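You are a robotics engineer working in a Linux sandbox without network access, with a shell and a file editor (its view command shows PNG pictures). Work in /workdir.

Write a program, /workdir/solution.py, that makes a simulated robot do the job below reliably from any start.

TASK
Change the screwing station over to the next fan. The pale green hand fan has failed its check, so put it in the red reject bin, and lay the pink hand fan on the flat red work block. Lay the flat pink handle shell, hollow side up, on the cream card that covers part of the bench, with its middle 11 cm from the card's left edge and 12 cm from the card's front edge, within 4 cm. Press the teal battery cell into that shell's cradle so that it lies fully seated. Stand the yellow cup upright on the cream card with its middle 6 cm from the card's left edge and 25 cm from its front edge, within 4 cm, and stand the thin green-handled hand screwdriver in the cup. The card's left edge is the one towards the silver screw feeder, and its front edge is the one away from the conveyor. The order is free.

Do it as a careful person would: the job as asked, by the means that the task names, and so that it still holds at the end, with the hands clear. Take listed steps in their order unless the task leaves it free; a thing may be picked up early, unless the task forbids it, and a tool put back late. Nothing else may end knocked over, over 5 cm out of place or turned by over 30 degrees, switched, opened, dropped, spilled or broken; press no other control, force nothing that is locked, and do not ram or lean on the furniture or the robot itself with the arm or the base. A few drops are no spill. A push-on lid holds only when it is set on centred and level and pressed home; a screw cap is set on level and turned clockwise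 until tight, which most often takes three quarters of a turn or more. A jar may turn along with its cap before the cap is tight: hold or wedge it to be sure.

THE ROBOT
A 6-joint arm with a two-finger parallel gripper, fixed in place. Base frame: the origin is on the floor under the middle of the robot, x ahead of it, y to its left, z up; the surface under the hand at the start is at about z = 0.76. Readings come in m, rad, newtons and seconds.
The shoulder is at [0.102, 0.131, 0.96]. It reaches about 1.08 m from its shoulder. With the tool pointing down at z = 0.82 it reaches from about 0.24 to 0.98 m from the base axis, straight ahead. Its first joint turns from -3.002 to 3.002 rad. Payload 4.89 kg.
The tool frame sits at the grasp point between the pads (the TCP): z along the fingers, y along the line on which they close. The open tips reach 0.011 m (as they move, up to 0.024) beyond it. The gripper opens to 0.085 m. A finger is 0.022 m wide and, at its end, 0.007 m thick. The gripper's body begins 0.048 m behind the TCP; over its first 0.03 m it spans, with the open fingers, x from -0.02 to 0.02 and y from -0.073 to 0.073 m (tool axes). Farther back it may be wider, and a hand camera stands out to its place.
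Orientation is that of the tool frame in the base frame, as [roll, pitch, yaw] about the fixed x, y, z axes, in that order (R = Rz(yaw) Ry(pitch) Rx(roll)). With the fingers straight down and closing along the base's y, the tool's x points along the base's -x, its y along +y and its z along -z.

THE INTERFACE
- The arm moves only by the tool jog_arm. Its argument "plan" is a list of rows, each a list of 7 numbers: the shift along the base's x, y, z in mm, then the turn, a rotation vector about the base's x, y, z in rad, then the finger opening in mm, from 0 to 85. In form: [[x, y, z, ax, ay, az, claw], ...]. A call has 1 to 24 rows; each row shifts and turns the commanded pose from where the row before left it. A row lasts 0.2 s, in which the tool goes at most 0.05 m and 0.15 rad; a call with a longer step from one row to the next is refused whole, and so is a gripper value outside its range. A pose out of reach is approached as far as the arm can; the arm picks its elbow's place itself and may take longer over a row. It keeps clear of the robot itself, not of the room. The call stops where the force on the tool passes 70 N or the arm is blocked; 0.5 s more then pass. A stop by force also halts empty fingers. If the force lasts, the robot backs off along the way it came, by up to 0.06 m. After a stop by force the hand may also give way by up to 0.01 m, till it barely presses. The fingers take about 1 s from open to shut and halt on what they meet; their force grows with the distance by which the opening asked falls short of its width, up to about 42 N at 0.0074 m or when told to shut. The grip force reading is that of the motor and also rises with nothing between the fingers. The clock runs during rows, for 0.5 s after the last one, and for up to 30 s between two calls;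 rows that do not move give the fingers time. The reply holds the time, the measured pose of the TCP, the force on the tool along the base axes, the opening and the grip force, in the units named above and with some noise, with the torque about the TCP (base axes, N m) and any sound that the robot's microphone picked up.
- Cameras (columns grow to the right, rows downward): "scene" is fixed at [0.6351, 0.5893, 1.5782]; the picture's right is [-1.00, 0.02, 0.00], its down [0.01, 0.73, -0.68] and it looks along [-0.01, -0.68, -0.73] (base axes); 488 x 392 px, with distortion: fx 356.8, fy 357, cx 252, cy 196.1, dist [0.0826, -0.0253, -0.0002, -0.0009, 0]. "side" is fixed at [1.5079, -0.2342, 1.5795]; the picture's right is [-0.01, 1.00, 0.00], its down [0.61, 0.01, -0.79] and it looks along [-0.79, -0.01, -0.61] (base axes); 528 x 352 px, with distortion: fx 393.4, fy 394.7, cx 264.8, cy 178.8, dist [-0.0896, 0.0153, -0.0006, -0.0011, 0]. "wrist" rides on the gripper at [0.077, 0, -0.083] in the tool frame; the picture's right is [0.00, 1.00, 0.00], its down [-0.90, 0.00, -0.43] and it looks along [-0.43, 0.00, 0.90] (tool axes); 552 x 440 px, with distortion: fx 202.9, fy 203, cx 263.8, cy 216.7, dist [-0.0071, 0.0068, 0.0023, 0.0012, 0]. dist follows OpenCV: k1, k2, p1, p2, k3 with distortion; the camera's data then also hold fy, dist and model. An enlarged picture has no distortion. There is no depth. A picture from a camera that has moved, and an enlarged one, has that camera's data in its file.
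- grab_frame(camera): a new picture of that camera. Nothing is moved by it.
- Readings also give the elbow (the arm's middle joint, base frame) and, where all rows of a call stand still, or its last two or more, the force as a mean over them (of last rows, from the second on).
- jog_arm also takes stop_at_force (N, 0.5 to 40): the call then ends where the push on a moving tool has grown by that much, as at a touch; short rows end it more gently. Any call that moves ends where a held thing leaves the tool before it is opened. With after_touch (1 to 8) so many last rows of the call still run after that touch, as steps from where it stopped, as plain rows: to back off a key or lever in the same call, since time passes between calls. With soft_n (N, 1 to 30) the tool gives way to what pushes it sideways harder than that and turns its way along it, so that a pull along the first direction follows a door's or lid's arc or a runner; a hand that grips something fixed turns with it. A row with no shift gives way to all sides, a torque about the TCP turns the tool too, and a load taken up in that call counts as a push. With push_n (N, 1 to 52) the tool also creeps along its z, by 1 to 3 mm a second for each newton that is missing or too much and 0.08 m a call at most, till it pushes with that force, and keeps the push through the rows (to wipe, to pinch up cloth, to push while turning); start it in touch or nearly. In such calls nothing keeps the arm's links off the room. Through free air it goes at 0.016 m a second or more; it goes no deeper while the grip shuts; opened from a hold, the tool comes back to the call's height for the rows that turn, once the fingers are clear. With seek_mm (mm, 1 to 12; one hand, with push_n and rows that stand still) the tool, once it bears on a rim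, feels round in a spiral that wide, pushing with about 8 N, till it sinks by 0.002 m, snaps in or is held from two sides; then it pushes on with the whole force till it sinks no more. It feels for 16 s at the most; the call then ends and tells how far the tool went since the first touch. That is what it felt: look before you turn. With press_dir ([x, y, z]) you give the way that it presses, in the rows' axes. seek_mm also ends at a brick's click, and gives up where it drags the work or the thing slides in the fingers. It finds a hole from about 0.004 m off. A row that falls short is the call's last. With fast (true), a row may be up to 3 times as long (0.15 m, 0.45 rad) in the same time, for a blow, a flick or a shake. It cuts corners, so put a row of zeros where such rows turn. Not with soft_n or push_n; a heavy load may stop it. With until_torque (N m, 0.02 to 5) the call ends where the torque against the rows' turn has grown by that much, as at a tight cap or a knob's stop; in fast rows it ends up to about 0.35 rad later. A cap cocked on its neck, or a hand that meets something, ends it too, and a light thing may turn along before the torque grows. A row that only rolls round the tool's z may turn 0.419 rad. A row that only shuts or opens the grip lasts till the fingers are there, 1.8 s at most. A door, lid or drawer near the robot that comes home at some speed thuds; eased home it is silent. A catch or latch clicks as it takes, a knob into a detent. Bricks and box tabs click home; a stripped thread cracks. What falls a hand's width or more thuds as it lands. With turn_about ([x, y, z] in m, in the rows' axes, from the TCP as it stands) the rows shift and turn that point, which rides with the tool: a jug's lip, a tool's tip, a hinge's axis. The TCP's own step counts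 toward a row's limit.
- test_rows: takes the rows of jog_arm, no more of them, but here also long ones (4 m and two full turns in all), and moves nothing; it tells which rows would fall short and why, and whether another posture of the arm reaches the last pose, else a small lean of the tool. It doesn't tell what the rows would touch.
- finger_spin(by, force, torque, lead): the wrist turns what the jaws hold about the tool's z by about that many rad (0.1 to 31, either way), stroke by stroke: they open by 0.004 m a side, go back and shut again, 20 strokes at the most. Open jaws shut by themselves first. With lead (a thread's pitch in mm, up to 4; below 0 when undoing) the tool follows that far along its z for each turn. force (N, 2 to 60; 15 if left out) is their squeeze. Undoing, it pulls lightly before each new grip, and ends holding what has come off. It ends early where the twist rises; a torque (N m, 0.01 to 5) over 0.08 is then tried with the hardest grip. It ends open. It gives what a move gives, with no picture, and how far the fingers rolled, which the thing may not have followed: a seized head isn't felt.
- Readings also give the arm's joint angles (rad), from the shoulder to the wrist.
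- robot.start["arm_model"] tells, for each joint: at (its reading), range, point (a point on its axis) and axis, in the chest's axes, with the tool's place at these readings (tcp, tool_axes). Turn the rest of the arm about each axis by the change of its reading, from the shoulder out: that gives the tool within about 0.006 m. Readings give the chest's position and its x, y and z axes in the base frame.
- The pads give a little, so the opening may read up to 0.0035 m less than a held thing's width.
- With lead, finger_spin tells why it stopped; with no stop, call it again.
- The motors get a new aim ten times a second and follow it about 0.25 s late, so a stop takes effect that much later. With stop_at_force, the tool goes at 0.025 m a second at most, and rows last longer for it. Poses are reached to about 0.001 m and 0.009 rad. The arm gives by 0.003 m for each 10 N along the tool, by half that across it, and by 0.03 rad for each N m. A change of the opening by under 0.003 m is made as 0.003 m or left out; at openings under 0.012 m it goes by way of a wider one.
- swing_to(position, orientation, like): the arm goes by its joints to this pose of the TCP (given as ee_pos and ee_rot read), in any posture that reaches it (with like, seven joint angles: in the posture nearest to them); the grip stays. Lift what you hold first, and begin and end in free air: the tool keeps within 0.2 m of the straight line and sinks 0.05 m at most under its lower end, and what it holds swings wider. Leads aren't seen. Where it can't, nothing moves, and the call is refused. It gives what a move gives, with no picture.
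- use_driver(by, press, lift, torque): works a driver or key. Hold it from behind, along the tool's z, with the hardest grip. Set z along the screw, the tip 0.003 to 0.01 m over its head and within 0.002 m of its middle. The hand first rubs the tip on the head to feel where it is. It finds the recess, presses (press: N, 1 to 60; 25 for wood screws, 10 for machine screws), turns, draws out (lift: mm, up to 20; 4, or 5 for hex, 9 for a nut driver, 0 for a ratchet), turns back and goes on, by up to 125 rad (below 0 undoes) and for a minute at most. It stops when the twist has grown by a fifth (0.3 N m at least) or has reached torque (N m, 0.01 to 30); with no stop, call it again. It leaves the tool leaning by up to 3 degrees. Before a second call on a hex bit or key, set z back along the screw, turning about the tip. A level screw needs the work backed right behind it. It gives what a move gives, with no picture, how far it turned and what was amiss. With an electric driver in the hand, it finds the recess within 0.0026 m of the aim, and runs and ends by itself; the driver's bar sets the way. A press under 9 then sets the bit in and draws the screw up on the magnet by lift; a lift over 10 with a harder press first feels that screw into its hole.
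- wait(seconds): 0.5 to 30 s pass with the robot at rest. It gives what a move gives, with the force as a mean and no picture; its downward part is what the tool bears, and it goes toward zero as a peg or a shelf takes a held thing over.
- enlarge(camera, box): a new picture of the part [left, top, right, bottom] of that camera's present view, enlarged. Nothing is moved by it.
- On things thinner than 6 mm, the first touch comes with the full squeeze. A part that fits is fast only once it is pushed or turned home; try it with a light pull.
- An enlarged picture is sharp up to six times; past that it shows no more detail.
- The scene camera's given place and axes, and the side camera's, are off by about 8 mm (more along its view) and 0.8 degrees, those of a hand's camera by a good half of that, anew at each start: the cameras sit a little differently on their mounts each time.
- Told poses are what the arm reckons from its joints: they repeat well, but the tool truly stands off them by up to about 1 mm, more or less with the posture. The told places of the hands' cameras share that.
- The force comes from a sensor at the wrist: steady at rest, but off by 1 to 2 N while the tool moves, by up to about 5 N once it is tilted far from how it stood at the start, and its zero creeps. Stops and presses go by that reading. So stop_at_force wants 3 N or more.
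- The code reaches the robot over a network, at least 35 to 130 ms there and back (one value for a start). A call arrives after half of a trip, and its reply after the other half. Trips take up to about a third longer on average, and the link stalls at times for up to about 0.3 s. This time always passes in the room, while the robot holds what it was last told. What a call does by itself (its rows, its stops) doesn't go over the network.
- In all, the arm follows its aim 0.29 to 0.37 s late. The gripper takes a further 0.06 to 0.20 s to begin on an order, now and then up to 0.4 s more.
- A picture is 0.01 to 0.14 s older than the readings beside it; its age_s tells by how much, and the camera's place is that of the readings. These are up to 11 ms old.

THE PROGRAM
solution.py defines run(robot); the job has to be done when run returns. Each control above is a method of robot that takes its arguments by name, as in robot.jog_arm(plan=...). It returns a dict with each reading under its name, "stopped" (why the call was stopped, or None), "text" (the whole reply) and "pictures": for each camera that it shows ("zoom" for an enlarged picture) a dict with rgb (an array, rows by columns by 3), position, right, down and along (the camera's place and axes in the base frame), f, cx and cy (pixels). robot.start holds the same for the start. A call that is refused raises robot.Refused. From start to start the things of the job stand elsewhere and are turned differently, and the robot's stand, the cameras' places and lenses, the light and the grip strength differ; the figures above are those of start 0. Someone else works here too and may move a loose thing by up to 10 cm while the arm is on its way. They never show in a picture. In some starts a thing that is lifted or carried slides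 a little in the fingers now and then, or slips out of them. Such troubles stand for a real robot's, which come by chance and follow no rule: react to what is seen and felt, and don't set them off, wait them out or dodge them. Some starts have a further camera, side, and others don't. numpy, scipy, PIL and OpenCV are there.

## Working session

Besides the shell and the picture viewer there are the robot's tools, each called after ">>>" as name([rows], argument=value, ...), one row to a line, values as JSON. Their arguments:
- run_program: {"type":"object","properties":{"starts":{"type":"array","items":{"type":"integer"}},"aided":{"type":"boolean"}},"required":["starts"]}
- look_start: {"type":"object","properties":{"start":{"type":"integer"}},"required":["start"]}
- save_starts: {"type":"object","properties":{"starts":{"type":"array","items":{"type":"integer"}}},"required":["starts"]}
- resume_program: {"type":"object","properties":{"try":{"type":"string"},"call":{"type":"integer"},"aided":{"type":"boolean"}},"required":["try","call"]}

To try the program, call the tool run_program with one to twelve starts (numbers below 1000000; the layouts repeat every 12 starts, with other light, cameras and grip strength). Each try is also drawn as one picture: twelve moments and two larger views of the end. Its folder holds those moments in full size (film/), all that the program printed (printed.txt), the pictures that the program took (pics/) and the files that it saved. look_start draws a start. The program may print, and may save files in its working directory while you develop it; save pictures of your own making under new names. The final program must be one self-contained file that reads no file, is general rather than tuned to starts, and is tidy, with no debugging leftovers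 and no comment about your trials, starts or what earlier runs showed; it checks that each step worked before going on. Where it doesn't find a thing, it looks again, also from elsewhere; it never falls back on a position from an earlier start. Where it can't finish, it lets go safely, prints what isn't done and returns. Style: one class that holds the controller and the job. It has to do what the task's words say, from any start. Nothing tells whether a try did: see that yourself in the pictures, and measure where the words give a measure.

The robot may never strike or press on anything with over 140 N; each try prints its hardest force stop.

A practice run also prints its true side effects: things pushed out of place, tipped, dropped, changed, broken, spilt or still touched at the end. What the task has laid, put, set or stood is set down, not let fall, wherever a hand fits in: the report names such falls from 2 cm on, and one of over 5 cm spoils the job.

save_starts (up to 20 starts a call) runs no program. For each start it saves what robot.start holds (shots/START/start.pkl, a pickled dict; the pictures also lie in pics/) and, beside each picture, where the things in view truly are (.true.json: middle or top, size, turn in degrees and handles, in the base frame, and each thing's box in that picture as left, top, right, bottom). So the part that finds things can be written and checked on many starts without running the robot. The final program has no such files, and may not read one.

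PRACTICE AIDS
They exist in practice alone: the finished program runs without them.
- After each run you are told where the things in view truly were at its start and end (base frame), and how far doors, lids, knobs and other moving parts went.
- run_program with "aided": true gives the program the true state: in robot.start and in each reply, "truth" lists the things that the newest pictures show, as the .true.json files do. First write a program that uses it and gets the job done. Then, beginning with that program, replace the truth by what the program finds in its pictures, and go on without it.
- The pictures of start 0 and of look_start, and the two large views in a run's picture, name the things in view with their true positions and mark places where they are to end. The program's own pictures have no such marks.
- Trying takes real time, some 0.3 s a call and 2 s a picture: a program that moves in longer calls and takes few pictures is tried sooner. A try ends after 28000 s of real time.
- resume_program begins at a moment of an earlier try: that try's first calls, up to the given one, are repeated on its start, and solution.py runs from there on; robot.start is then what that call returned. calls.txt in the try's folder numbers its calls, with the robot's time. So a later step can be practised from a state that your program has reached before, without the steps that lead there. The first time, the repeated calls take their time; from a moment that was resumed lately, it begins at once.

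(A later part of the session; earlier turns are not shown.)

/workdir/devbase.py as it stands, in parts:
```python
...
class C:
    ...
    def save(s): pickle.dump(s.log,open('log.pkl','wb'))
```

>>> run_program(starts=[102,103,104,105,106,107,108,109,110,111,112,113])

```text
start 102: the program ran to its end; ended at 366 s after 192 calls; force stops 0; side effects: none; picture: runs/024_start102/film.png
truly, at the start (base frame, m): finished hand fan middle [0.847, -0.214, 0.81], turned -135.0 degrees; reject bin top [1.017, 0.202, 0.764], turned 127.0 degrees; screwless hand fan middle [0.685, -0.485, 0.784], turned -57.0 degrees; red work block top [0.848, -0.212, 0.79], turned -135.0 degrees; handle shell middle [0.319, -0.327, 0.766], turned 82.0 degrees; cream card cover top [0.615, -0.587, 0.76], turned -135.0 degrees; battery cell middle [0.601, -0.194, 0.769], turned 43.0 degrees; handle shell top [0.317, -0.342, 0.762], turned 82.0 degrees; screw cup middle [0.67, -0.057, 0.81], turned -71.0 degrees; small screwdriver middle [0.68, -0.242, 0.764], turned -136.0 degrees; screw cup top [0.67, -0.057, 0.764], turned -71.0 degrees; electric screwdriver middle [0.542, -0.397, 0.779], turned -130.0 degrees; start lever middle [0.563, -0.417, 0.779], turned to -0.0 degrees (shut 0.0, open 6.0)
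truly, at the end (base frame, m): finished hand fan middle [0.996, 0.184, 0.787], turned 38.0 degrees; reject bin top [1.017, 0.202, 0.764], turned 127.0 degrees; screwless hand fan middle [0.84, -0.194, 0.813], turned -42.0 degrees; red work block top [0.849, -0.212, 0.79], turned -135.0 degrees; handle shell middle [0.638, -0.458, 0.766], turned 105.0 degrees; cream card cover top [0.615, -0.587, 0.76], turned -135.0 degrees; battery cell middle [0.643, -0.473, 0.771], turned 15.0 degrees; handle shell top [0.642, -0.472, 0.762], turned 105.0 degrees; screw cup middle [0.766, -0.514, 0.81], turned -110.0 degrees; small screwdriver middle [0.785, -0.515, 0.834], turned 94.0 degrees; screw cup top [0.766, -0.514, 0.764], turned -110.0 degrees; feeder switch middle [0.987, -0.467, 0.915], turned to 12.0 degrees (shut -12.0, open 12.0); start lever middle [0.563, -0.417, 0.779], turned to -0.0 degrees (shut 0.0, open 6.0); rail brush middle [0.98, -0.4, 0.884], turned to -0.0 degrees (shut -30.0, open 30.0); electric screwdriver middle [0.542, -0.397, 0.779], turned -130.0 degrees; screw feeder middle [0.965, -0.385, 0.836], turned -135.0 degrees
truly, parts that move: start lever turns from 0 (shut) to 6 (open) degrees: -0 at the start, -0 to -0 on the way, -0 at the end; fan head turns from 0 (shut) to 80 (open) degrees: 40 at the start, 0 to 40.2 on the way, 40.2 at the end; feeder switch turns from -12 (shut) to 12 (open) degrees: 12 at the start, 12 to 12 on the way, 12 at the end; power switch turns from -28 (shut) to 28 (open) degrees: 28 at the start, 28 to 28 on the way, 28 at the end; driver bit turns from 0 (shut) to 360 (open) degrees: -0 at the start, -0 to -0 on the way, -0 at the end; fan impeller turns from 0 (shut) to 360 (open) degrees: -0 at the start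, -1 to -0 on the way, -1 at the end; rail brush turns from -30 (shut) to 30 (open) degrees: -0 at the start, -0 to -0 on the way, -0 at the end; feeder drum turns from 0 (shut) to 360 (open) degrees: -0 at the start, -0 to -0 on the way, -0 at the end

start 103: the program ran to its end; ended at 368 s after 190 calls; force stops 0; side effects: none; picture: runs/024_start103/film.png
truly, at the start (base frame, m): finished hand fan middle [0.812, -0.178, 0.81], turned -135.0 degrees; reject bin top [0.922, 0.176, 0.764], turned 84.0 degrees; screwless hand fan middle [0.65, -0.449, 0.784], turned -57.0 degrees; red work block top [0.813, -0.177, 0.79], turned -135.0 degrees; handle shell middle [0.366, -0.383, 0.766], turned 36.0 degrees; cream card cover top [0.58, -0.551, 0.76], turned -135.0 degrees; battery cell middle [0.565, -0.159, 0.769], turned 43.0 degrees; handle shell top [0.354, -0.392, 0.762], turned 36.0 degrees; screw cup middle [0.636, -0.004, 0.81], turned -89.0 degrees; small screwdriver middle [0.645, -0.207, 0.764], turned -136.0 degrees; screw cup top [0.636, -0.004, 0.764], turned -89.0 degrees; electric screwdriver middle [0.506, -0.362, 0.779], turned -130.0 degrees; start lever middle [0.528, -0.382, 0.779], turned to -0.0 degrees (shut 0.0, open 6.0)
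truly, at the end (base frame, m): finished hand fan middle [0.947, 0.171, 0.787], turned 173.0 degrees; reject bin top [0.922, 0.176, 0.764], turned 84.0 degrees; screwless hand fan middle [0.806, -0.16, 0.813], turned -42.0 degrees; red work block top [0.813, -0.177, 0.79], turned -135.0 degrees; handle shell middle [0.605, -0.427, 0.766], turned 44.0 degrees; cream card cover top [0.58, -0.551, 0.76], turned -135.0 degrees; battery cell middle [0.594, -0.438, 0.771], turned -46.0 degrees; handle shell top [0.594, -0.437, 0.762], turned 44.0 degrees; screw cup middle [0.731, -0.48, 0.81], turned -134.0 degrees; small screwdriver middle [0.75, -0.483, 0.834], turned 74.0 degrees; screw cup top [0.731, -0.48, 0.764], turned -134.0 degrees; feeder switch middle [0.952, -0.432, 0.915], turned to 12.0 degrees (shut -12.0, open 12.0); start lever middle [0.528, -0.382, 0.779], turned to -0.0 degrees (shut 0.0, open 6.0); rail brush middle [0.945, -0.365, 0.884], turned to -0.0 degrees (shut -30.0, open 30.0); electric screwdriver middle [0.506, -0.362, 0.779], turned -130.0 degrees; screw feeder middle [0.93, -0.35, 0.836], turned -135.0 degrees
truly, parts that move: start lever turns from 0 (shut) to 6 (open) degrees: -0 at the start, -0 to -0 on the way, -0 at the end; fan head turns from 0 (shut) to 80 (open) degrees: 40 at the start, 0 to 40.1 on the way, 40.1 at the end; power switch turns from -28 (shut) to 28 (open) degrees: 28 at the start, 28 to 28 on the way, 28 at the end; fan head turns from 0 (shut) to 80 (open) degrees: 40 at the start, 40 to 40 on the way, 40 at the end; driver bit turns from 0 (shut) to 360 (open) degrees: -0 at the start, -0 to -0 on the way, -0 at the end; fan head turns from 0 (shut) to 80 (open) degrees: 0 at the start, 0 to 0 on the way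, 0 at the end; fan impeller turns from 0 (shut) to 360 (open) degrees: -0 at the start, -1.4 to -0 on the way, -1.4 at the end; feeder switch turns from -12 (shut) to 12 (open) degrees: 12 at the start, 12 to 12 on the way, 12 at the end

start 104: the program ran to its end; ended at 350 s after 171 calls; force stops 0; side effects: none; picture: runs/024_start104/film.png
truly, at the start (base frame, m): finished hand fan middle [0.812, -0.178, 0.81], turned -135.0 degrees; reject bin top [0.892, 0.271, 0.764], turned -11.0 degrees; screwless hand fan middle [0.65, -0.449, 0.784], turned -57.0 degrees; red work block top [0.813, -0.177, 0.79], turned -135.0 degrees; handle shell middle [0.474, -0.176, 0.766], turned 103.0 degrees; cream card cover top [0.58, -0.551, 0.76], turned -135.0 degrees; battery cell middle [0.565, -0.159, 0.769], turned 43.0 degrees; handle shell top [0.477, -0.191, 0.762], turned 103.0 degrees; screw cup middle [0.679, -0.03, 0.81], turned 156.0 degrees; small screwdriver middle [0.645, -0.207, 0.764], turned -136.0 degrees; driver bit middle [0.596, -0.257, 0.777], turned to -0.0 degrees (shut 0.0, open 360.0); fan head middle [0.749, -0.24, 0.81], turned to 0.0 degrees (shut 0.0, open 80.0); trim strip middle [0.819, -0.171, 0.829], turned -135.0 degrees; electric screwdriver middle [0.506, -0.362, 0.779], turned -130.0 degrees
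truly, at the end (base frame, m): finished hand fan middle [0.9, 0.301, 0.787], turned -101.0 degrees; reject bin top [0.892, 0.271, 0.764], turned -11.0 degrees; screwless hand fan middle [0.807, -0.16, 0.813], turned -42.0 degrees; red work block top [0.813, -0.177, 0.79], turned -135.0 degrees; handle shell middle [0.605, -0.424, 0.766], turned 75.0 degrees; cream card cover top [0.58, -0.551, 0.76], turned -135.0 degrees; battery cell middle [0.601, -0.441, 0.771], turned -14.0 degrees; handle shell top [0.601, -0.439, 0.762], turned 75.0 degrees; screw cup middle [0.729, -0.479, 0.81], turned 140.0 degrees; small screwdriver middle [0.744, -0.49, 0.834], turned 32.0 degrees; screw cup top [0.729, -0.479, 0.764], turned 140.0 degrees; feeder switch middle [0.952, -0.432, 0.915], turned to 12.0 degrees (shut -12.0, open 12.0); start lever middle [0.528, -0.382, 0.779], turned to -0.0 degrees (shut 0.0, open 6.0); rail brush middle [0.945, -0.365, 0.884], turned to -0.0 degrees (shut -30.0, open 30.0); electric screwdriver middle [0.506, -0.362, 0.779], turned -130.0 degrees; screw feeder middle [0.93, -0.35, 0.836], turned -135.0 degrees
truly, parts that move: driver bit turns from 0 (shut) to 360 (open) degrees: -0 at the start, -0 to -0 on the way, -0 at the end; fan head turns from 0 (shut) to 80 (open) degrees: 0 at the start, 0 to 40 on the way, 40 at the end; start lever turns from 0 (shut) to 6 (open) degrees: -0 at the start, -0 to -0 on the way, -0 at the end; power switch turns from -28 (shut) to 28 (open) degrees: 28 at the start, 28 to 28 on the way, 28 at the end; fan head turns from 0 (shut) to 80 (open) degrees: 40 at the start, 40 to 40 on the way, 40 at the end; fan head turns from 0 (shut) to 80 (open) degrees: 0 at the start, 0 to 0 on the way, 0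 at the end; fan impeller turns from 0 (shut) to 360 (open) degrees: -0 at the start, -0.9 to 0.7 on the way, -0.9 at the end; feeder switch turns from -12 (shut) to 12 (open) degrees: 12 at the start, 12 to 12 on the way, 12 at the end

start 105: the program ran to its end; ended at 344 s after 178 calls; force stops 0; side effects: none; picture: runs/024_start105/film.png
truly, at the start (base frame, m): finished hand fan middle [0.811, -0.178, 0.81], turned -135.0 degrees; screwless hand fan middle [0.65, -0.449, 0.784], turned -57.0 degrees; red work block top [0.813, -0.177, 0.79], turned -135.0 degrees; handle shell middle [0.442, -0.095, 0.766], turned 140.0 degrees; cream card cover top [0.58, -0.552, 0.76], turned -135.0 degrees; battery cell middle [0.565, -0.159, 0.769], turned 43.0 degrees; handle shell top [0.454, -0.105, 0.762], turned 140.0 degrees; screw cup middle [0.71, -0.048, 0.81], turned -60.0 degrees; small screwdriver middle [0.645, -0.207, 0.764], turned -137.0 degrees; screw cup top [0.71, -0.048, 0.764], turned -60.0 degrees
truly, at the end (base frame, m): finished hand fan middle [0.941, 0.186, 0.787], turned -20.0 degrees; screwless hand fan middle [0.807, -0.159, 0.813], turned -42.0 degrees; red work block top [0.813, -0.177, 0.79], turned -135.0 degrees; handle shell middle [0.606, -0.424, 0.766], turned 134.0 degrees; cream card cover top [0.58, -0.552, 0.76], turned -135.0 degrees; battery cell middle [0.616, -0.435, 0.771], turned 44.0 degrees; handle shell top [0.616, -0.435, 0.762], turned 134.0 degrees; screw cup middle [0.735, -0.479, 0.81], turned -103.0 degrees; small screwdriver middle [0.75, -0.491, 0.835], turned 51.0 degrees; screw cup top [0.735, -0.479, 0.764], turned -103.0 degrees; feeder switch middle [0.952, -0.432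, 0.915], turned to 12.0 degrees (shut -12.0, open 12.0); rail brush middle [0.944, -0.365, 0.884], turned to -0.0 degrees (shut -30.0, open 30.0); start lever middle [0.528, -0.382, 0.779], turned to -0.0 degrees (shut 0.0, open 6.0); electric screwdriver middle [0.506, -0.362, 0.779], turned -130.0 degrees; screw feeder middle [0.93, -0.35, 0.836], turned -135.0 degrees; feeder cord middle [0.983, -0.469, 0.786]
truly, parts that move: direction switch slides from 0 (shut) to 8 (open) mm: -0 at the start, -0 to -0 on the way, -0 at the end; start lever turns from 0 (shut) to 6 (open) degrees: -0 at the start, -0 to -0 on the way, -0 at the end; fan head turns from 0 (shut) to 80 (open) degrees: 40 at the start, 0 to 40.4 on the way, 40.4 at the end; driver bit turns from 0 (shut) to 360 (open) degrees: -0 at the start, -0 to -0 on the way, -0 at the end; belt switch turns from -28 (shut) to 28 (open) degrees: -28 at the start, -28 to -28 on the way, -28 at the end; fan head turns from 0 (shut) to 80 (open) degrees: 40 at the start, 40 to 40 on the way, 40 at the end; fan head turns from 0 (shut) to 80 (open) degrees: 0 at the start, 0 to 0 on the way, 0 at the end; fan impeller turns from 0 (shut) to 360 (open) degrees: -0 at the start, -1.4 to -0 on the way, -1.4 at the end

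start 106: the program ran to its end; ended at 388 s after 198 calls; force stops 0; side effects: none; picture: runs/024_start106/film.png
truly, at the start (base frame, m): finished hand fan middle [0.847, -0.284, 0.81], turned -135.0 degrees; reject bin top [1.015, 0.074, 0.764], turned -78.0 degrees; screwless hand fan middle [0.685, -0.555, 0.784], turned -57.0 degrees; red work block top [0.849, -0.283, 0.79], turned -135.0 degrees; handle shell middle [0.542, -0.318, 0.766], turned 73.0 degrees; cream card cover top [0.615, -0.657, 0.76], turned -135.0 degrees; battery cell middle [0.601, -0.265, 0.769], turned 43.0 degrees; handle shell top [0.538, -0.333, 0.762], turned 73.0 degrees; screw cup middle [0.711, -0.127, 0.81], turned 56.0 degrees; small screwdriver middle [0.68, -0.313, 0.764], turned -136.0 degrees; screw cup top [0.711, -0.127, 0.764], turned 56.0 degrees
truly, at the end (base frame, m): finished hand fan middle [0.991, 0.069, 0.787], turned 13.0 degrees; reject bin top [1.015, 0.074, 0.764], turned -78.0 degrees; screwless hand fan middle [0.841, -0.265, 0.813], turned -42.0 degrees; red work block top [0.849, -0.283, 0.79], turned -135.0 degrees; handle shell middle [0.636, -0.529, 0.766], turned 74.0 degrees; cream card cover top [0.615, -0.657, 0.76], turned -135.0 degrees; battery cell middle [0.632, -0.547, 0.771], turned -16.0 degrees; handle shell top [0.632, -0.544, 0.762], turned 74.0 degrees; screw cup middle [0.764, -0.585, 0.81], turned 39.0 degrees; small screwdriver middle [0.782, -0.591, 0.834], turned 74.0 degrees; screw cup top [0.764, -0.585, 0.764], turned 39.0 degrees; start lever middle [0.563, -0.488, 0.779], turned to -0.0 degrees (shut 0.0, open 6.0); feeder switch middle [0.988, -0.538, 0.915], turned to 12.0 degrees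 (shut -12.0, open 12.0); electric screwdriver middle [0.542, -0.468, 0.779], turned -130.0 degrees; rail brush middle [0.98, -0.471, 0.884], turned to -0.0 degrees (shut -30.0, open 30.0); driver bit middle [0.631, -0.363, 0.777], turned to -0.0 degrees (shut 0.0, open 360.0)
truly, parts that move: fan head turns from 0 (shut) to 80 (open) degrees: 40 at the start, 0 to 40.2 on the way, 40.2 at the end; start lever turns from 0 (shut) to 6 (open) degrees: -0 at the start, -0 to -0 on the way, -0 at the end; feeder switch turns from -12 (shut) to 12 (open) degrees: 12 at the start, 12 to 12 on the way, 12 at the end; power switch turns from -28 (shut) to 28 (open) degrees: 28 at the start, 28 to 28 on the way, 28 at the end; fan head turns from 0 (shut) to 80 (open) degrees: 40 at the start, 40 to 40 on the way, 40 at the end; fan head turns from 0 (shut) to 80 (open) degrees: 0 at the start, 0 to 0 on the way, 0 at the end; fan impeller turns from 0 (shut) to 360 (open) degrees: -0 at the start, -1.1 to -0 on the way, -0.2 at the end; rail brush turns from -30 (shut) to 30 (open) degrees: -0 at the start, -0 to -0 on the way, -0 at the end

start 107: the program ran to its end; ended at 355 s after 173 calls; force stops 0; side effects: none; picture: runs/024_start107/film.png
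truly, at the start (base frame, m): finished hand fan middle [0.882, -0.178, 0.81], turned -135.0 degrees; reject bin top [1.001, 0.152, 0.764], turned 137.0 degrees; screwless hand fan middle [0.721, -0.449, 0.784], turned -57.0 degrees; red work block top [0.884, -0.177, 0.79], turned -135.0 degrees; handle shell middle [0.551, -0.061, 0.766], turned 94.0 degrees; cream card cover top [0.651, -0.551, 0.76], turned -135.0 degrees; battery cell middle [0.636, -0.159, 0.769], turned 43.0 degrees; handle shell top [0.552, -0.076, 0.762], turned 94.0 degrees; screw cup middle [0.745, -0.035, 0.81], turned -1.0 degrees; small screwdriver middle [0.716, -0.207, 0.764], turned -136.0 degrees; screw cup top [0.745, -0.035, 0.764], turned -1.0 degrees; electric screwdriver middle [0.577, -0.362, 0.779], turned -130.0 degrees
truly, at the end (base frame, m): finished hand fan middle [0.982, 0.128, 0.787], turned 48.0 degrees; reject bin top [1.001, 0.152, 0.764], turned 137.0 degrees; screwless hand fan middle [0.875, -0.16, 0.813], turned -42.0 degrees; red work block top [0.884, -0.177, 0.79], turned -135.0 degrees; handle shell middle [0.668, -0.425, 0.766], turned 75.0 degrees; cream card cover top [0.651, -0.551, 0.76], turned -135.0 degrees; battery cell middle [0.664, -0.441, 0.771], turned -15.0 degrees; handle shell top [0.664, -0.44, 0.762], turned 75.0 degrees; screw cup middle [0.797, -0.481, 0.81], turned -42.0 degrees; small screwdriver middle [0.813, -0.492, 0.834], turned 57.0 degrees; screw cup top [0.797, -0.481, 0.764], turned -42.0 degrees; feeder switch middle [1.023, -0.432, 0.915], turned to 12.0 degrees (shut -12.0, open 12.0); start lever middle [0.599, -0.382, 0.779], turned to -0.0 degrees (shut 0.0, open 6.0); electric screwdriver middle [0.577, -0.362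, 0.779], turned -130.0 degrees; rail brush middle [1.015, -0.365, 0.884], turned to -0.0 degrees (shut -30.0, open 30.0); screw feeder middle [1.0, -0.35, 0.836], turned -135.0 degrees
truly, parts that move: fan head turns from 0 (shut) to 80 (open) degrees: 40 at the start, 0 to 40 on the way, 39.9 at the end; power switch turns from -28 (shut) to 28 (open) degrees: 28 at the start, 28 to 28 on the way, 28 at the end; start lever turns from 0 (shut) to 6 (open) degrees: -0 at the start, -0 to -0 on the way, -0 at the end; fan impeller turns from 0 (shut) to 360 (open) degrees: -0 at the start, -1.4 to -0 on the way, -1.4 at the end; rail brush turns from -30 (shut) to 30 (open) degrees: -0 at the start, -0 to -0 on the way, -0 at the end; feeder drum turns from 0 (shut) to 360 (open) degrees: -0 at the start, -0 to -0 on the way, -0 at the end; feeder switch turns from -12 (shut) to 12 (open) degrees: 12 at the start, 12 to 12 on the way, 12 at the end; fan button slides from 0 (shut) to 1 (open) mm: -0 at the start, -0 to -0 on the way, -0 at the end

start 108: the program ran to its end; ended at 318 s after 164 calls; force stops 0; side effects: none; picture: runs/024_start108/film.png
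truly, at the start (base frame, m): finished hand fan middle [0.847, -0.214, 0.81], turned -135.0 degrees; reject bin top [0.786, 0.142, 0.764], turned 58.0 degrees; screwless hand fan middle [0.685, -0.485, 0.784], turned -57.0 degrees; red work block top [0.848, -0.212, 0.79], turned -135.0 degrees; handle shell middle [0.528, -0.206, 0.766], turned -42.0 degrees; cream card cover top [0.615, -0.587, 0.76], turned -135.0 degrees; battery cell middle [0.601, -0.194, 0.769], turned 43.0 degrees; handle shell top [0.517, -0.196, 0.762], turned -42.0 degrees; screw cup middle [0.678, -0.032, 0.81], turned 28.0 degrees; small screwdriver middle [0.68, -0.242, 0.764], turned -136.0 degrees; screw cup top [0.678, -0.032, 0.764], turned 28.0 degrees; electric screwdriver middle [0.542, -0.397, 0.779], turned -130.0 degrees
truly, at the end (base frame, m): finished hand fan middle [0.816, 0.123, 0.787], turned 147.0 degrees; reject bin top [0.786, 0.142, 0.764], turned 58.0 degrees; screwless hand fan middle [0.84, -0.194, 0.813], turned -42.0 degrees; red work block top [0.848, -0.212, 0.79], turned -135.0 degrees; handle shell middle [0.642, -0.455, 0.766], turned -45.0 degrees; cream card cover top [0.615, -0.587, 0.76], turned -135.0 degrees; battery cell middle [0.632, -0.445, 0.771], turned 45.0 degrees; handle shell top [0.631, -0.445, 0.762], turned -45.0 degrees; screw cup middle [0.766, -0.514, 0.81], turned 11.0 degrees; small screwdriver middle [0.784, -0.52, 0.834], turned 73.0 degrees; screw cup top [0.766, -0.514, 0.764], turned 11.0 degrees; feeder switch middle [0.987, -0.467, 0.915], turned to 12.0 degrees (shut -12.0, open 12.0); start lever middle [0.563, -0.417, 0.779], turned to -0.0 degrees (shut 0.0, open 6.0); rail brush middle [0.98, -0.4, 0.884], turned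 to -0.0 degrees (shut -30.0, open 30.0); electric screwdriver middle [0.542, -0.397, 0.779], turned -130.0 degrees; screw feeder middle [0.965, -0.385, 0.836], turned -135.0 degrees
truly, parts that move: fan head turns from 0 (shut) to 80 (open) degrees: 40 at the start, 0 to 40 on the way, 40 at the end; start lever turns from 0 (shut) to 6 (open) degrees: -0 at the start, -0 to -0 on the way, -0 at the end; power switch turns from -28 (shut) to 28 (open) degrees: 28 at the start, 28 to 28 on the way, 28 at the end; driver bit turns from 0 (shut) to 360 (open) degrees: -0 at the start, -0 to -0 on the way, -0 at the end; fan impeller turns from 0 (shut) to 360 (open) degrees: -0 at the start, -1.3 to -0 on the way, -1.3 at the end; feeder switch turns from -12 (shut) to 12 (open) degrees: 12 at the start, 12 to 12 on the way, 12 at the end; rail brush turns from -30 (shut) to 30 (open) degrees: -0 at the start, -0 to -0 on the way, -0 at the end; feeder drum turns from 0 (shut) to 360 (open) degrees: -0 at the start, -0 to -0 on the way, -0 at the end

start 109: the program ran to its end; ended at 362 s after 178 calls; force stops 0; side effects: none; picture: runs/024_start109/film.png
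truly, at the start (base frame, m): finished hand fan middle [0.847, -0.214, 0.81], turned -135.0 degrees; reject bin top [0.947, 0.106, 0.764], turned -26.0 degrees; screwless hand fan middle [0.685, -0.485, 0.784], turned -57.0 degrees; red work block top [0.848, -0.212, 0.79], turned -135.0 degrees; handle shell middle [0.451, -0.104, 0.766], turned 44.0 degrees; cream card cover top [0.615, -0.587, 0.76], turned -135.0 degrees; battery cell middle [0.601, -0.194, 0.769], turned 43.0 degrees; handle shell top [0.44, -0.114, 0.762], turned 44.0 degrees; screw cup middle [0.699, -0.043, 0.81], turned -68.0 degrees; small screwdriver middle [0.68, -0.242, 0.764], turned -136.0 degrees; screw cup top [0.699, -0.043, 0.764], turned -68.0 degrees; electric screwdriver middle [0.542, -0.397, 0.779], turned -130.0 degrees
truly, at the end (base frame, m): finished hand fan middle [0.952, 0.124, 0.787], turned -113.0 degrees; screwless hand fan middle [0.841, -0.195, 0.813], turned -41.0 degrees; red work block top [0.849, -0.212, 0.79], turned -135.0 degrees; handle shell middle [0.639, -0.462, 0.766], turned 15.0 degrees; cream card cover top [0.615, -0.587, 0.76], turned -135.0 degrees; battery cell middle [0.625, -0.466, 0.771], turned 105.0 degrees; handle shell top [0.625, -0.466, 0.762], turned 15.0 degrees; screw cup middle [0.767, -0.516, 0.81], turned -109.0 degrees; small screwdriver middle [0.787, -0.519, 0.834], turned 74.0 degrees; screw cup top [0.767, -0.516, 0.764], turned -109.0 degrees; feeder switch middle [0.987, -0.467, 0.915], turned to 12.0 degrees (shut -12.0, open 12.0); start lever middle [0.563, -0.417, 0.779], turned to -0.0 degrees (shut 0.0, open 6.0); rail brush middle [0.98, -0.4, 0.884], turned to -0.0 degrees (shut -30.0, open 30.0); electric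 screwdriver middle [0.542, -0.397, 0.779], turned -130.0 degrees; screw feeder middle [0.965, -0.385, 0.836], turned -135.0 degrees; feeder drum middle [1.015, -0.436, 0.846], turned to -0.0 degrees (shut 0.0, open 360.0)
truly, parts that move: fan head turns from 0 (shut) to 80 (open) degrees: 40 at the start, 0 to 40.1 on the way, 40.1 at the end; start lever turns from 0 (shut) to 6 (open) degrees: -0 at the start, -0 to -0 on the way, -0 at the end; driver bit turns from 0 (shut) to 360 (open) degrees: -0 at the start, -0 to -0 on the way, -0 at the end; fan impeller turns from 0 (shut) to 360 (open) degrees: -0 at the start, -2.2 to -0 on the way, -2.2 at the end; feeder switch turns from -12 (shut) to 12 (open) degrees: 12 at the start, 12 to 12 on the way, 12 at the end; rail brush turns from -30 (shut) to 30 (open) degrees: -0 at the start, -0 to -0 on the way, -0 at the end; feeder drum turns from 0 (shut) to 360 (open) degrees: -0 at the start, -0 to -0 on the way, -0 at the end; fan button slides from 0 (shut) to 1 (open) mm: -0 at the start, -0 to -0 on the way, -0 at the end

start 110: the program ran to its end; ended at 353 s after 178 calls; force stops 0; side effects: none; picture: runs/024_start110/film.png
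truly, at the start (base frame, m): finished hand fan middle [0.882, -0.249, 0.81], turned -135.0 degrees; reject bin top [1.008, 0.243, 0.764], turned -127.0 degrees; screwless hand fan middle [0.721, -0.52, 0.784], turned -57.0 degrees; red work block top [0.884, -0.247, 0.79], turned -135.0 degrees; handle shell middle [0.452, -0.406, 0.766], turned 172.0 degrees; cream card cover top [0.651, -0.622, 0.76], turned -135.0 degrees; battery cell middle [0.636, -0.23, 0.769], turned 43.0 degrees; handle shell top [0.467, -0.409, 0.762], turned 172.0 degrees; screw cup middle [0.733, -0.12, 0.81], turned 70.0 degrees; small screwdriver middle [0.716, -0.278, 0.764], turned -136.0 degrees; screw cup top [0.733, -0.12, 0.764], turned 70.0 degrees; electric screwdriver middle [0.577, -0.433, 0.779], turned -130.0 degrees; start lever middle [0.599, -0.452, 0.779], turned to -0.0 degrees (shut 0.0, open 6.0); driver bit middle [0.666, -0.328, 0.777], turned to -0.0 degrees (shut 0.0, open 360.0)
truly, at the end (base frame, m): finished hand fan middle [0.996, 0.281, 0.787], turned -50.0 degrees; reject bin top [1.008, 0.243, 0.764], turned -127.0 degrees; screwless hand fan middle [0.878, -0.23, 0.813], turned -42.0 degrees; red work block top [0.884, -0.247, 0.79], turned -135.0 degrees; handle shell middle [0.673, -0.497, 0.766], turned -165.0 degrees; cream card cover top [0.651, -0.622, 0.76], turned -135.0 degrees; battery cell middle [0.69, -0.493, 0.771], turned 105.0 degrees; handle shell top [0.688, -0.493, 0.762], turned -165.0 degrees; screw cup middle [0.802, -0.551, 0.81], turned 55.0 degrees; small screwdriver middle [0.821, -0.552, 0.834], turned 82.0 degrees; screw cup top [0.802, -0.551, 0.764], turned 55.0 degrees; start lever middle [0.599, -0.452, 0.779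], turned to -0.0 degrees (shut 0.0, open 6.0); feeder switch middle [1.023, -0.502, 0.915], turned to 12.0 degrees (shut -12.0, open 12.0); electric screwdriver middle [0.577, -0.433, 0.779], turned -130.0 degrees; rail brush middle [1.015, -0.436, 0.884], turned to -0.0 degrees (shut -30.0, open 30.0); driver bit middle [0.666, -0.328, 0.777], turned to -0.0 degrees (shut 0.0, open 360.0)
truly, parts that move: start lever turns from 0 (shut) to 6 (open) degrees: -0 at the start, -0 to -0 on the way, -0 at the end; driver bit turns from 0 (shut) to 360 (open) degrees: -0 at the start, -0 to -0 on the way, -0 at the end; fan head turns from 0 (shut) to 80 (open) degrees: 40 at the start, 0 to 40.1 on the way, 40.1 at the end; direction switch slides from 0 (shut) to 8 (open) mm: -0 at the start, -0 to -0 on the way, -0 at the end; fan impeller turns from 0 (shut) to 360 (open) degrees: -0 at the start, -0 to -0 on the way, 0 at the end; rail brush turns from -30 (shut) to 30 (open) degrees: -0 at the start, -0 to -0 on the way, -0 at the end; feeder switch turns from -12 (shut) to 12 (open) degrees: 12 at the start, 12 to 12 on the way, 12 at the end; feeder drum turns from 0 (shut) to 360 (open) degrees: -0 at the start, -0 to -0 on the way, -0 at the end

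start 111: the program ran to its end; ended at 356 s after 183 calls; force stops 0; side effects: none; picture: runs/024_start111/film.png
truly, at the start (base frame, m): finished hand fan middle [0.812, -0.178, 0.81], turned -135.0 degrees; reject bin top [0.877, 0.218, 0.764], turned -164.0 degrees; screwless hand fan middle [0.65, -0.449, 0.784], turned -57.0 degrees; red work block top [0.813, -0.177, 0.79], turned -135.0 degrees; handle shell middle [0.473, -0.234, 0.766], turned -87.0 degrees; cream card cover top [0.58, -0.551, 0.76], turned -135.0 degrees; battery cell middle [0.565, -0.159, 0.769], turned 43.0 degrees; handle shell top [0.472, -0.219, 0.762], turned -87.0 degrees; screw cup middle [0.678, -0.06, 0.81], turned 114.0 degrees; small screwdriver middle [0.645, -0.207, 0.764], turned -136.0 degrees; screw cup top [0.678, -0.06, 0.764], turned 114.0 degrees; electric screwdriver middle [0.506, -0.362, 0.779], turned -130.0 degrees; start lever middle [0.528, -0.382, 0.779], turned to -0.0 degrees (shut 0.0, open 6.0); driver bit middle [0.596, -0.257, 0.777], turned to -0.0 degrees (shut 0.0, open 360.0)
truly, at the end (base frame, m): finished hand fan middle [0.869, 0.253, 0.787], turned -75.0 degrees; reject bin top [0.877, 0.218, 0.764], turned -164.0 degrees; screwless hand fan middle [0.805, -0.16, 0.813], turned -42.0 degrees; red work block top [0.813, -0.177, 0.79], turned -135.0 degrees; handle shell middle [0.598, -0.423, 0.766], turned -43.0 degrees; cream card cover top [0.58, -0.551, 0.76], turned -135.0 degrees; battery cell middle [0.589, -0.415, 0.771], turned 47.0 degrees; handle shell top [0.587, -0.413, 0.762], turned -43.0 degrees; screw cup middle [0.73, -0.481, 0.81], turned 80.0 degrees; small screwdriver middle [0.748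, -0.484, 0.834], turned 81.0 degrees; screw cup top [0.73, -0.481, 0.764], turned 80.0 degrees; start lever middle [0.528, -0.382, 0.779], turned to -0.0 degrees (shut 0.0, open 6.0); rail brush middle [0.945, -0.365, 0.884], turned to -0.0 degrees (shut -30.0, open 30.0); electric screwdriver middle [0.506, -0.362, 0.779], turned -130.0 degrees; screw feeder middle [0.93, -0.35, 0.836], turned -135.0 degrees; feeder cord middle [0.983, -0.469, 0.786]
truly, parts that move: start lever turns from 0 (shut) to 6 (open) degrees: -0 at the start, -0 to -0 on the way, -0 at the end; driver bit turns from 0 (shut) to 360 (open) degrees: -0 at the start, -0 to -0 on the way, 0 at the end; fan head turns from 0 (shut) to 80 (open) degrees: 40 at the start, 0 to 40.2 on the way, 40.2 at the end; power switch turns from -28 (shut) to 28 (open) degrees: 28 at the start, 28 to 28 on the way, 28 at the end; fan impeller turns from 0 (shut) to 360 (open) degrees: -0 at the start, -0.2 to 0.5 on the way, -0 at the end; rail brush turns from -30 (shut) to 30 (open) degrees: -0 at the start, -0 to -0 on the way, -0 at the end; feeder switch turns from -12 (shut) to 12 (open) degrees: 12 at the start, 12 to 12 on the way, 12 at the end; feeder drum turns from 0 (shut) to 360 (open) degrees: -0 at the start, -0 to -0 on the way, -0 at the end

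start 112: the program ran to its end; ended at 359 s after 181 calls; force stops 0; side effects: none; picture: runs/024_start112/film.png
truly, at the start (base frame, m): finished hand fan middle [0.847, -0.214, 0.81], turned -135.0 degrees; reject bin top [0.885, 0.148, 0.764], turned 76.0 degrees; screwless hand fan middle [0.685, -0.485, 0.784], turned -57.0 degrees; red work block top [0.848, -0.212, 0.79], turned -135.0 degrees; handle shell middle [0.423, -0.219, 0.766], turned -107.0 degrees; cream card cover top [0.615, -0.587, 0.76], turned -135.0 degrees; battery cell middle [0.601, -0.194, 0.769], turned 43.0 degrees; handle shell top [0.428, -0.205, 0.762], turned -107.0 degrees; screw cup middle [0.722, -0.1, 0.81], turned 40.0 degrees; small screwdriver middle [0.68, -0.242, 0.764], turned -136.0 degrees; electric screwdriver middle [0.542, -0.397, 0.779], turned -130.0 degrees
truly, at the end (base frame, m): finished hand fan middle [0.919, 0.138, 0.787], turned 165.0 degrees; reject bin top [0.885, 0.148, 0.764], turned 76.0 degrees; screwless hand fan middle [0.841, -0.194, 0.813], turned -42.0 degrees; red work block top [0.849, -0.212, 0.79], turned -135.0 degrees; handle shell middle [0.633, -0.458, 0.766], turned -105.0 degrees; cream card cover top [0.615, -0.587, 0.76], turned -135.0 degrees; battery cell middle [0.637, -0.444, 0.771], turned -15.0 degrees; handle shell top [0.637, -0.443, 0.762], turned -105.0 degrees; screw cup middle [0.76, -0.512, 0.81], turned 27.0 degrees; small screwdriver middle [0.777, -0.517, 0.834], turned 74.0 degrees; screw cup top [0.76, -0.512, 0.764], turned 27.0 degrees; feeder switch middle [0.987, -0.467, 0.915], turned to 12.0 degrees (shut -12.0, open 12.0); start lever middle [0.563, -0.417, 0.779],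 turned to -0.0 degrees (shut 0.0, open 6.0); electric screwdriver middle [0.542, -0.397, 0.779], turned -130.0 degrees; rail brush middle [0.98, -0.4, 0.884], turned to -0.0 degrees (shut -30.0, open 30.0); screw feeder middle [0.965, -0.385, 0.836], turned -135.0 degrees
truly, parts that move: fan impeller turns from 0 (shut) to 360 (open) degrees: -0 at the start, -1.2 to -0 on the way, -1.2 at the end; fan head turns from 0 (shut) to 80 (open) degrees: 40 at the start, 0 to 40.7 on the way, 40.7 at the end; start lever turns from 0 (shut) to 6 (open) degrees: -0 at the start, -0 to -0 on the way, -0 at the end; feeder switch turns from -12 (shut) to 12 (open) degrees: 12 at the start, 12 to 12 on the way, 12 at the end; power switch turns from -28 (shut) to 28 (open) degrees: 28 at the start, 28 to 28 on the way, 28 at the end; driver bit turns from 0 (shut) to 360 (open) degrees: -0 at the start, -0 to -0 on the way, -0 at the end; rail brush turns from -30 (shut) to 30 (open) degrees: -0 at the start, -0 to -0 on the way, -0 at the end; feeder drum turns from 0 (shut) to 360 (open) degrees: -0 at the start, -0 to -0 on the way, -0 at the end

start 113: the program ran to its end; ended at 372 s after 185 calls; force stops 0; side effects: none; picture: runs/024_start113/film.png
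truly, at the start (base frame, m): finished hand fan middle [0.847, -0.214, 0.81], turned -135.0 degrees; reject bin top [0.97, 0.249, 0.764], turned 59.0 degrees; screwless hand fan middle [0.685, -0.485, 0.784], turned -57.0 degrees; red work block top [0.848, -0.212, 0.79], turned -135.0 degrees; handle shell middle [0.357, -0.242, 0.766], turned 180.0 degrees; cream card cover top [0.615, -0.587, 0.76], turned -135.0 degrees; battery cell middle [0.601, -0.194, 0.769], turned 43.0 degrees; handle shell top [0.372, -0.242, 0.762], turned 180.0 degrees; screw cup middle [0.729, -0.088, 0.81], turned 82.0 degrees; small screwdriver middle [0.68, -0.242, 0.764], turned -136.0 degrees; screw cup top [0.729, -0.088, 0.764], turned 82.0 degrees; driver bit middle [0.631, -0.292, 0.777], turned to -0.0 degrees (shut 0.0, open 360.0); electric screwdriver middle [0.542, -0.397, 0.779], turned -130.0 degrees; start lever middle [0.563, -0.417, 0.779], turned to -0.0 degrees (shut 0.0, open 6.0); fan head middle [0.784, -0.276, 0.81], turned to 0.0 degrees (shut 0.0, open 80.0)
truly, at the end (base frame, m): finished hand fan middle [0.946, 0.265, 0.787], turned -32.0 degrees; reject bin top [0.97, 0.249, 0.764], turned 59.0 degrees; screwless hand fan middle [0.841, -0.194, 0.813], turned -41.0 degrees; red work block top [0.849, -0.212, 0.79], turned -135.0 degrees; handle shell middle [0.641, -0.464, 0.766], turned -167.0 degrees; cream card cover top [0.615, -0.587, 0.76], turned -135.0 degrees; battery cell middle [0.657, -0.461, 0.771], turned 103.0 degrees; handle shell top [0.656, -0.461, 0.762], turned -167.0 degrees; screw cup middle [0.769, -0.521, 0.81], turned 64.0 degrees; small screwdriver middle [0.788, -0.522, 0.834], turned 115.0 degrees; screw cup top [0.769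, -0.521, 0.764], turned 64.0 degrees; feeder switch middle [0.987, -0.467, 0.915], turned to 12.0 degrees (shut -12.0, open 12.0); start lever middle [0.563, -0.417, 0.779], turned to -0.0 degrees (shut 0.0, open 6.0); rail brush middle [0.98, -0.4, 0.884], turned to -0.0 degrees (shut -30.0, open 30.0); electric screwdriver middle [0.542, -0.397, 0.779], turned -130.0 degrees; screw feeder middle [0.965, -0.385, 0.836], turned -135.0 degrees
truly, parts that move: driver bit turns from 0 (shut) to 360 (open) degrees: -0 at the start, -0 to -0 on the way, -0 at the end; start lever turns from 0 (shut) to 6 (open) degrees: -0 at the start, -0 to -0 on the way, -0 at the end; fan head turns from 0 (shut) to 80 (open) degrees: 0 at the start, 0 to 40.2 on the way, 40.2 at the end; fan head turns from 0 (shut) to 80 (open) degrees: 40 at the start, 40 to 40 on the way, 40 at the end; fan head turns from 0 (shut) to 80 (open) degrees: 0 at the start, 0 to 0 on the way, 0 at the end; fan impeller turns from 0 (shut) to 360 (open) degrees: -0 at the start, -1.2 to -0 on the way, -1.2 at the end; feeder switch turns from -12 (shut) to 12 (open) degrees: 12 at the start, 12 to 12 on the way, 12 at the end; rail brush turns from -30 (shut) to 30 (open) degrees: -0 at the start, -0 to -0 on the way, -0 at the end
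```

```bash
cd /workdir && export OMP_NUM_THREADS=1 && ls runs/024_start102 runs/024_start102/film | head -30 | tr '\n' ' '; echo; head -c 600 runs/024_start102/calls.txt; echo; sed -n '96,97p;111,112p' runs/022_start91/calls.txt | cut -c1-200; wc -c runs/024_*/printed.txt | tail -1; python - <<'E'
import numpy as np
D={102:((.615,-.587),(.638,-.458),(.766,-.514),(.643,-.473),(.642,-.472)),103:((.58,-.551),(.605,-.427),(.731,-.48),(.594,-.438),(.594,-.437)),104:((.58,-.551),(.605,-.424),(.729,-.479),(.601,-.441),(.601,-.439)),105:((.58,-.552),(.606,-.424),(.735,-.479),(.616,-.435),(.616,-.435)),106:((.615,-.657),(.636,-.529),(.764,-.585),(.632,-.547),(.632,-.544)),107:((.651,-.551),(.668,-.425),(.797,-.481),(.664,-.441),(.664,-.44)),108:((.615,-.587),(.642,-.455),(.766,-.514),(.632,-.445),(.631,-.445)),109:((.615,-.587),(.639,-.462),(.767,-.516),(.625,-.466),(.625,-.466)),110:((.651,-.622),(.673,-.497),(.802,-.551),(.69,-.493),(.688,-.493)),111:((.58,-.551),(.598,-.423),(.73,-.481),(.589,-.415),(.587,-.413)),112:((.615,-.587),(.633,-.458),(.76,-.512),(.637,-.444),(.637,-.443)),113:((.615,-.587),(.641,-.464),(.769,-.521),(.657,-.461),(.656,-.461))}
for k,v in D.items():
    c,s,u,b,t=np.array(v); print(k,'shell %.0f mm, cup %.0f mm, cell %.0f mm'%tuple(1000*np.linalg.norm(x) for x in (s-c-(.021,.135),u-c-(.149,.078),b-t)))
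E
```

```text
runs/024_start102: calls.txt film film.png pics printed.txt solution.py  runs/024_start102/film: 00_0s.png 01_19s.png 02_45s.png 03_67s.png 04_84s.png 05_112s.png 06_143s.png 07_175s.png 08_209s.png 09_248s.png 10_310s.png 11_366s.png 
1 4.0 s jog_arm
2 4.1 s grab_frame
3 6.3 s jog_arm
4 6.4 s grab_frame
5 10.2 s jog_arm
6 10.2 s enlarge
7 13.2 s jog_arm
8 14.1 s jog_arm
9 17.2 s jog_arm
10 18.9 s jog_arm
11 24.8 s jog_arm
12 24.9 s grab_frame
13 27.7 s jog_arm
14 27.8 s enlarge
15 30.3 s jog_arm
16 30.4 s grab_frame
17 34.2 s jog_arm
18 34.3 s grab_frame
19 38.3 s jog_arm
20 38.4 s grab_frame
21 43.2 s jog_arm
22 43.3 s enlarge
23 45.2 s jog_arm
24 45.3 s grab_frame
25 47.5 s jog_arm
26 47.6 s grab_frame
27 51.1 s jog_arm
28 51.2 s grab_frame
29 53.9 s jog_arm
30 54.0 s enlarge
31 55.8 s jog_arm
32 55.9 s grab_frame
33 58.7
96 185.5 s jog_arm
97 187.2 s jog_arm
111 212.0 s jog_arm
112 213.7 s jog_arm
0 total
102 shell 6 mm, cup 5 mm, cell 1 mm
103 shell 12 mm, cup 7 mm, cell 1 mm
104 shell 9 mm, cup 6 mm, cell 2 mm
105 shell 9 mm, cup 8 mm, cell 0 mm
106 shell 7 mm, cup 6 mm, cell 3 mm
107 shell 10 mm, cup 9 mm, cell 1 mm
108 shell 7 mm, cup 5 mm, cell 1 mm
109 shell 10 mm, cup 8 mm, cell 0 mm
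110 shell 10 mm, cup 7 mm, cell 2 mm
111 shell 8 mm, cup 8 mm, cell 3 mm
112 shell 7 mm, cup 5 mm, cell 1 mm
113 shell 13 mm, cup 13 mm, cell 1 mm
```

View /workdir/runs/024_start106/film.png

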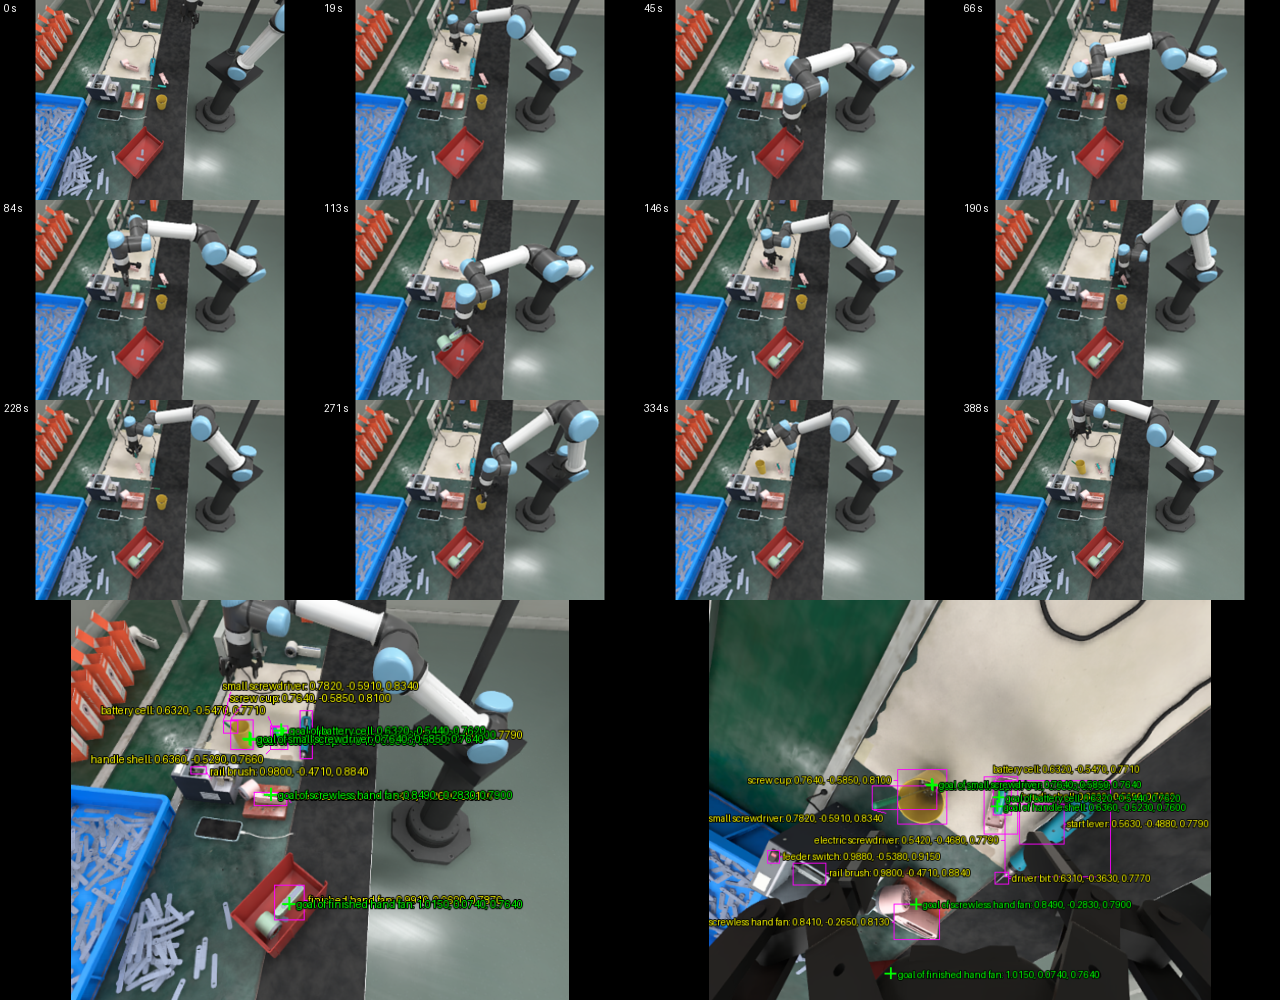

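```bash
cd /workdir && export OMP_NUM_THREADS=1 && python - <<'E'
import glob,re,os
from PIL import Image,ImageDraw
M=Image.new('RGB',(12*130,4*130))
for i,s in enumerate(range(102,114)):
    P=sorted(glob.glob(f'runs/024_start{s}/pics/*zoom*.png'))
    L=[l.split() for l in open(f'runs/024_start{s}/calls.txt')]
    print(s,len(P),[int(l[0]) for l in L if l[-1]=='grab_frame' and int(l[0])>20],os.path.basename(P[-1]) if P else '')
    for j,k in enumerate((-8,-7,-4,-1)):
        im=Image.open(P[k]).convert('RGB'); im.thumbnail((130,130)); M.paste(im,(130*i,130*j))
    ImageDraw.Draw(M).text((130*i+2,2),str(s))
M.save('v/end024.png')
E
grep -c "slipped" runs/014_*/notes.txt runs/022_*/notes.txt | grep -v ':0'
```

```text
102 57 [24, 26, 28, 32, 34, 36] 227_zoom.png
103 59 [22, 24, 26, 30] 225_zoom.png
104 51 [22] 206_zoom.png
105 52 [24, 26, 28, 32] 211_zoom.png
106 59 [24, 26, 28, 44, 158] 234_zoom.png
107 51 [22, 24, 26] 207_zoom.png
108 51 [] 197_zoom.png
109 53 [22, 24, 26, 30, 32, 34] 213_zoom.png
110 52 [22, 24, 26, 29, 33] 211_zoom.png
111 57 [78] 216_zoom.png
112 55 [22, 57] 217_zoom.png
113 56 [22, 37] 219_zoom.png
runs/014_start80/notes.txt:2
runs/014_start83/notes.txt:2
runs/022_start91/notes.txt:4
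runs/022_start97/notes.txt:1
```

View /workdir/v/end024.png

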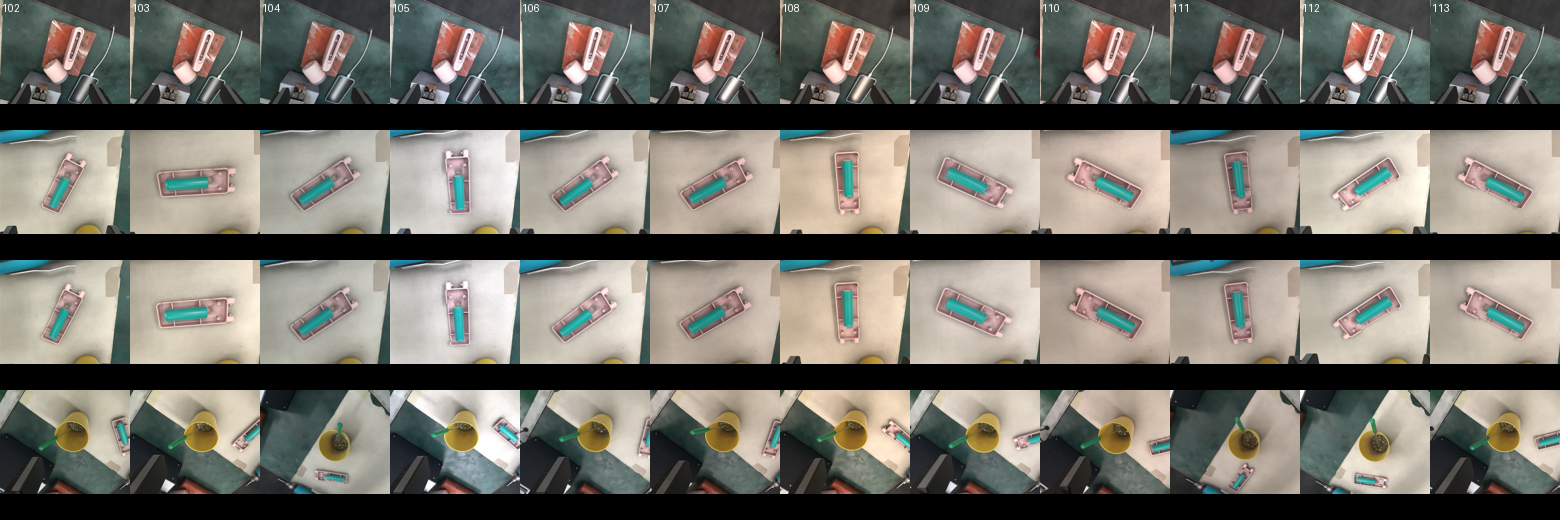

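```bash
cd /workdir && export OMP_NUM_THREADS=1 && python - <<'E'
import glob,re,os
from PIL import Image,ImageDraw
C=[(106,44),(106,158),(111,78),(112,57),(113,37)]
M=Image.new('RGB',(6*190,5*150))
for i,(s,c) in enumerate(C):
    L=[l.split() for l in open(f'runs/024_start{s}/calls.txt')]
    Z=sorted(glob.glob(f'runs/024_start{s}/pics/*zoom*.png')); zc=[int(l[0]) for l in L if l[-1]=='enlarge']
    print(s,c,' '.join(f'{l[0]}{l[-1][0]}@{l[1]}' for l in L[c-14:c+3]))
    k=sum(z<c for z in zc)
    for j,q in enumerate(range(k-4,k+2)):
        im=Image.open(Z[q]).convert('RGB'); im.thumbnail((190,150)); M.paste(im,(190*j,150*i)); ImageDraw.Draw(M).text((190*j+2,150*i+2),f'{s}:{zc[q]}',fill='yellow')
M.save('v/mid024.png')
E
cmp solution.py runs/024_start113/solution.py && echo same
```

```text
106 44 31j@58.0 32e@58.1 33j@65.5 34e@65.6 35j@69.6 36j@70.6 37e@70.7 38j@73.0 39j@74.4 40j@76.5 41j@78.3 42j@84.0 43j@85.0 44g@85.1 45j@87.8 46e@87.9 47j@95.2
106 158 145j@290.3 146j@292.1 147j@294.6 148e@294.7 149j@298.5 150e@298.6 151j@300.8 152e@300.9 153j@303.9 154j@304.9 155e@305.0 156j@307.3 157e@307.4 158g@307.8 159j@310.1 160e@310.2 161j@312.4
111 78 65e@142.5 66e@143.1 67j@147.1 68e@147.1 69j@150.7 70j@151.7 71e@151.7 72j@154.0 73j@156.2 74j@157.9 75j@160.3 76j@162.1 77j@165.2 78g@165.3 79j@168.2 80e@168.3 81e@168.7
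112 57 44j@100.1 45j@101.1 46e@101.2 47j@103.9 48e@104.1 49j@107.1 50j@108.1 51e@108.2 52j@110.6 53j@112.2 54j@114.1 55j@114.8 56j@117.8 57g@117.9 58j@120.3 59e@120.4 60j@123.1
113 37 24e@48.1 25j@53.1 26e@53.2 27j@59.0 28e@59.1 29j@63.5 30j@64.4 31e@64.5 32j@66.7 33j@68.1 34j@70.2 35j@71.9 36j@76.1 37g@76.2 38j@79.0 39e@79.0 40j@84.7
same
```

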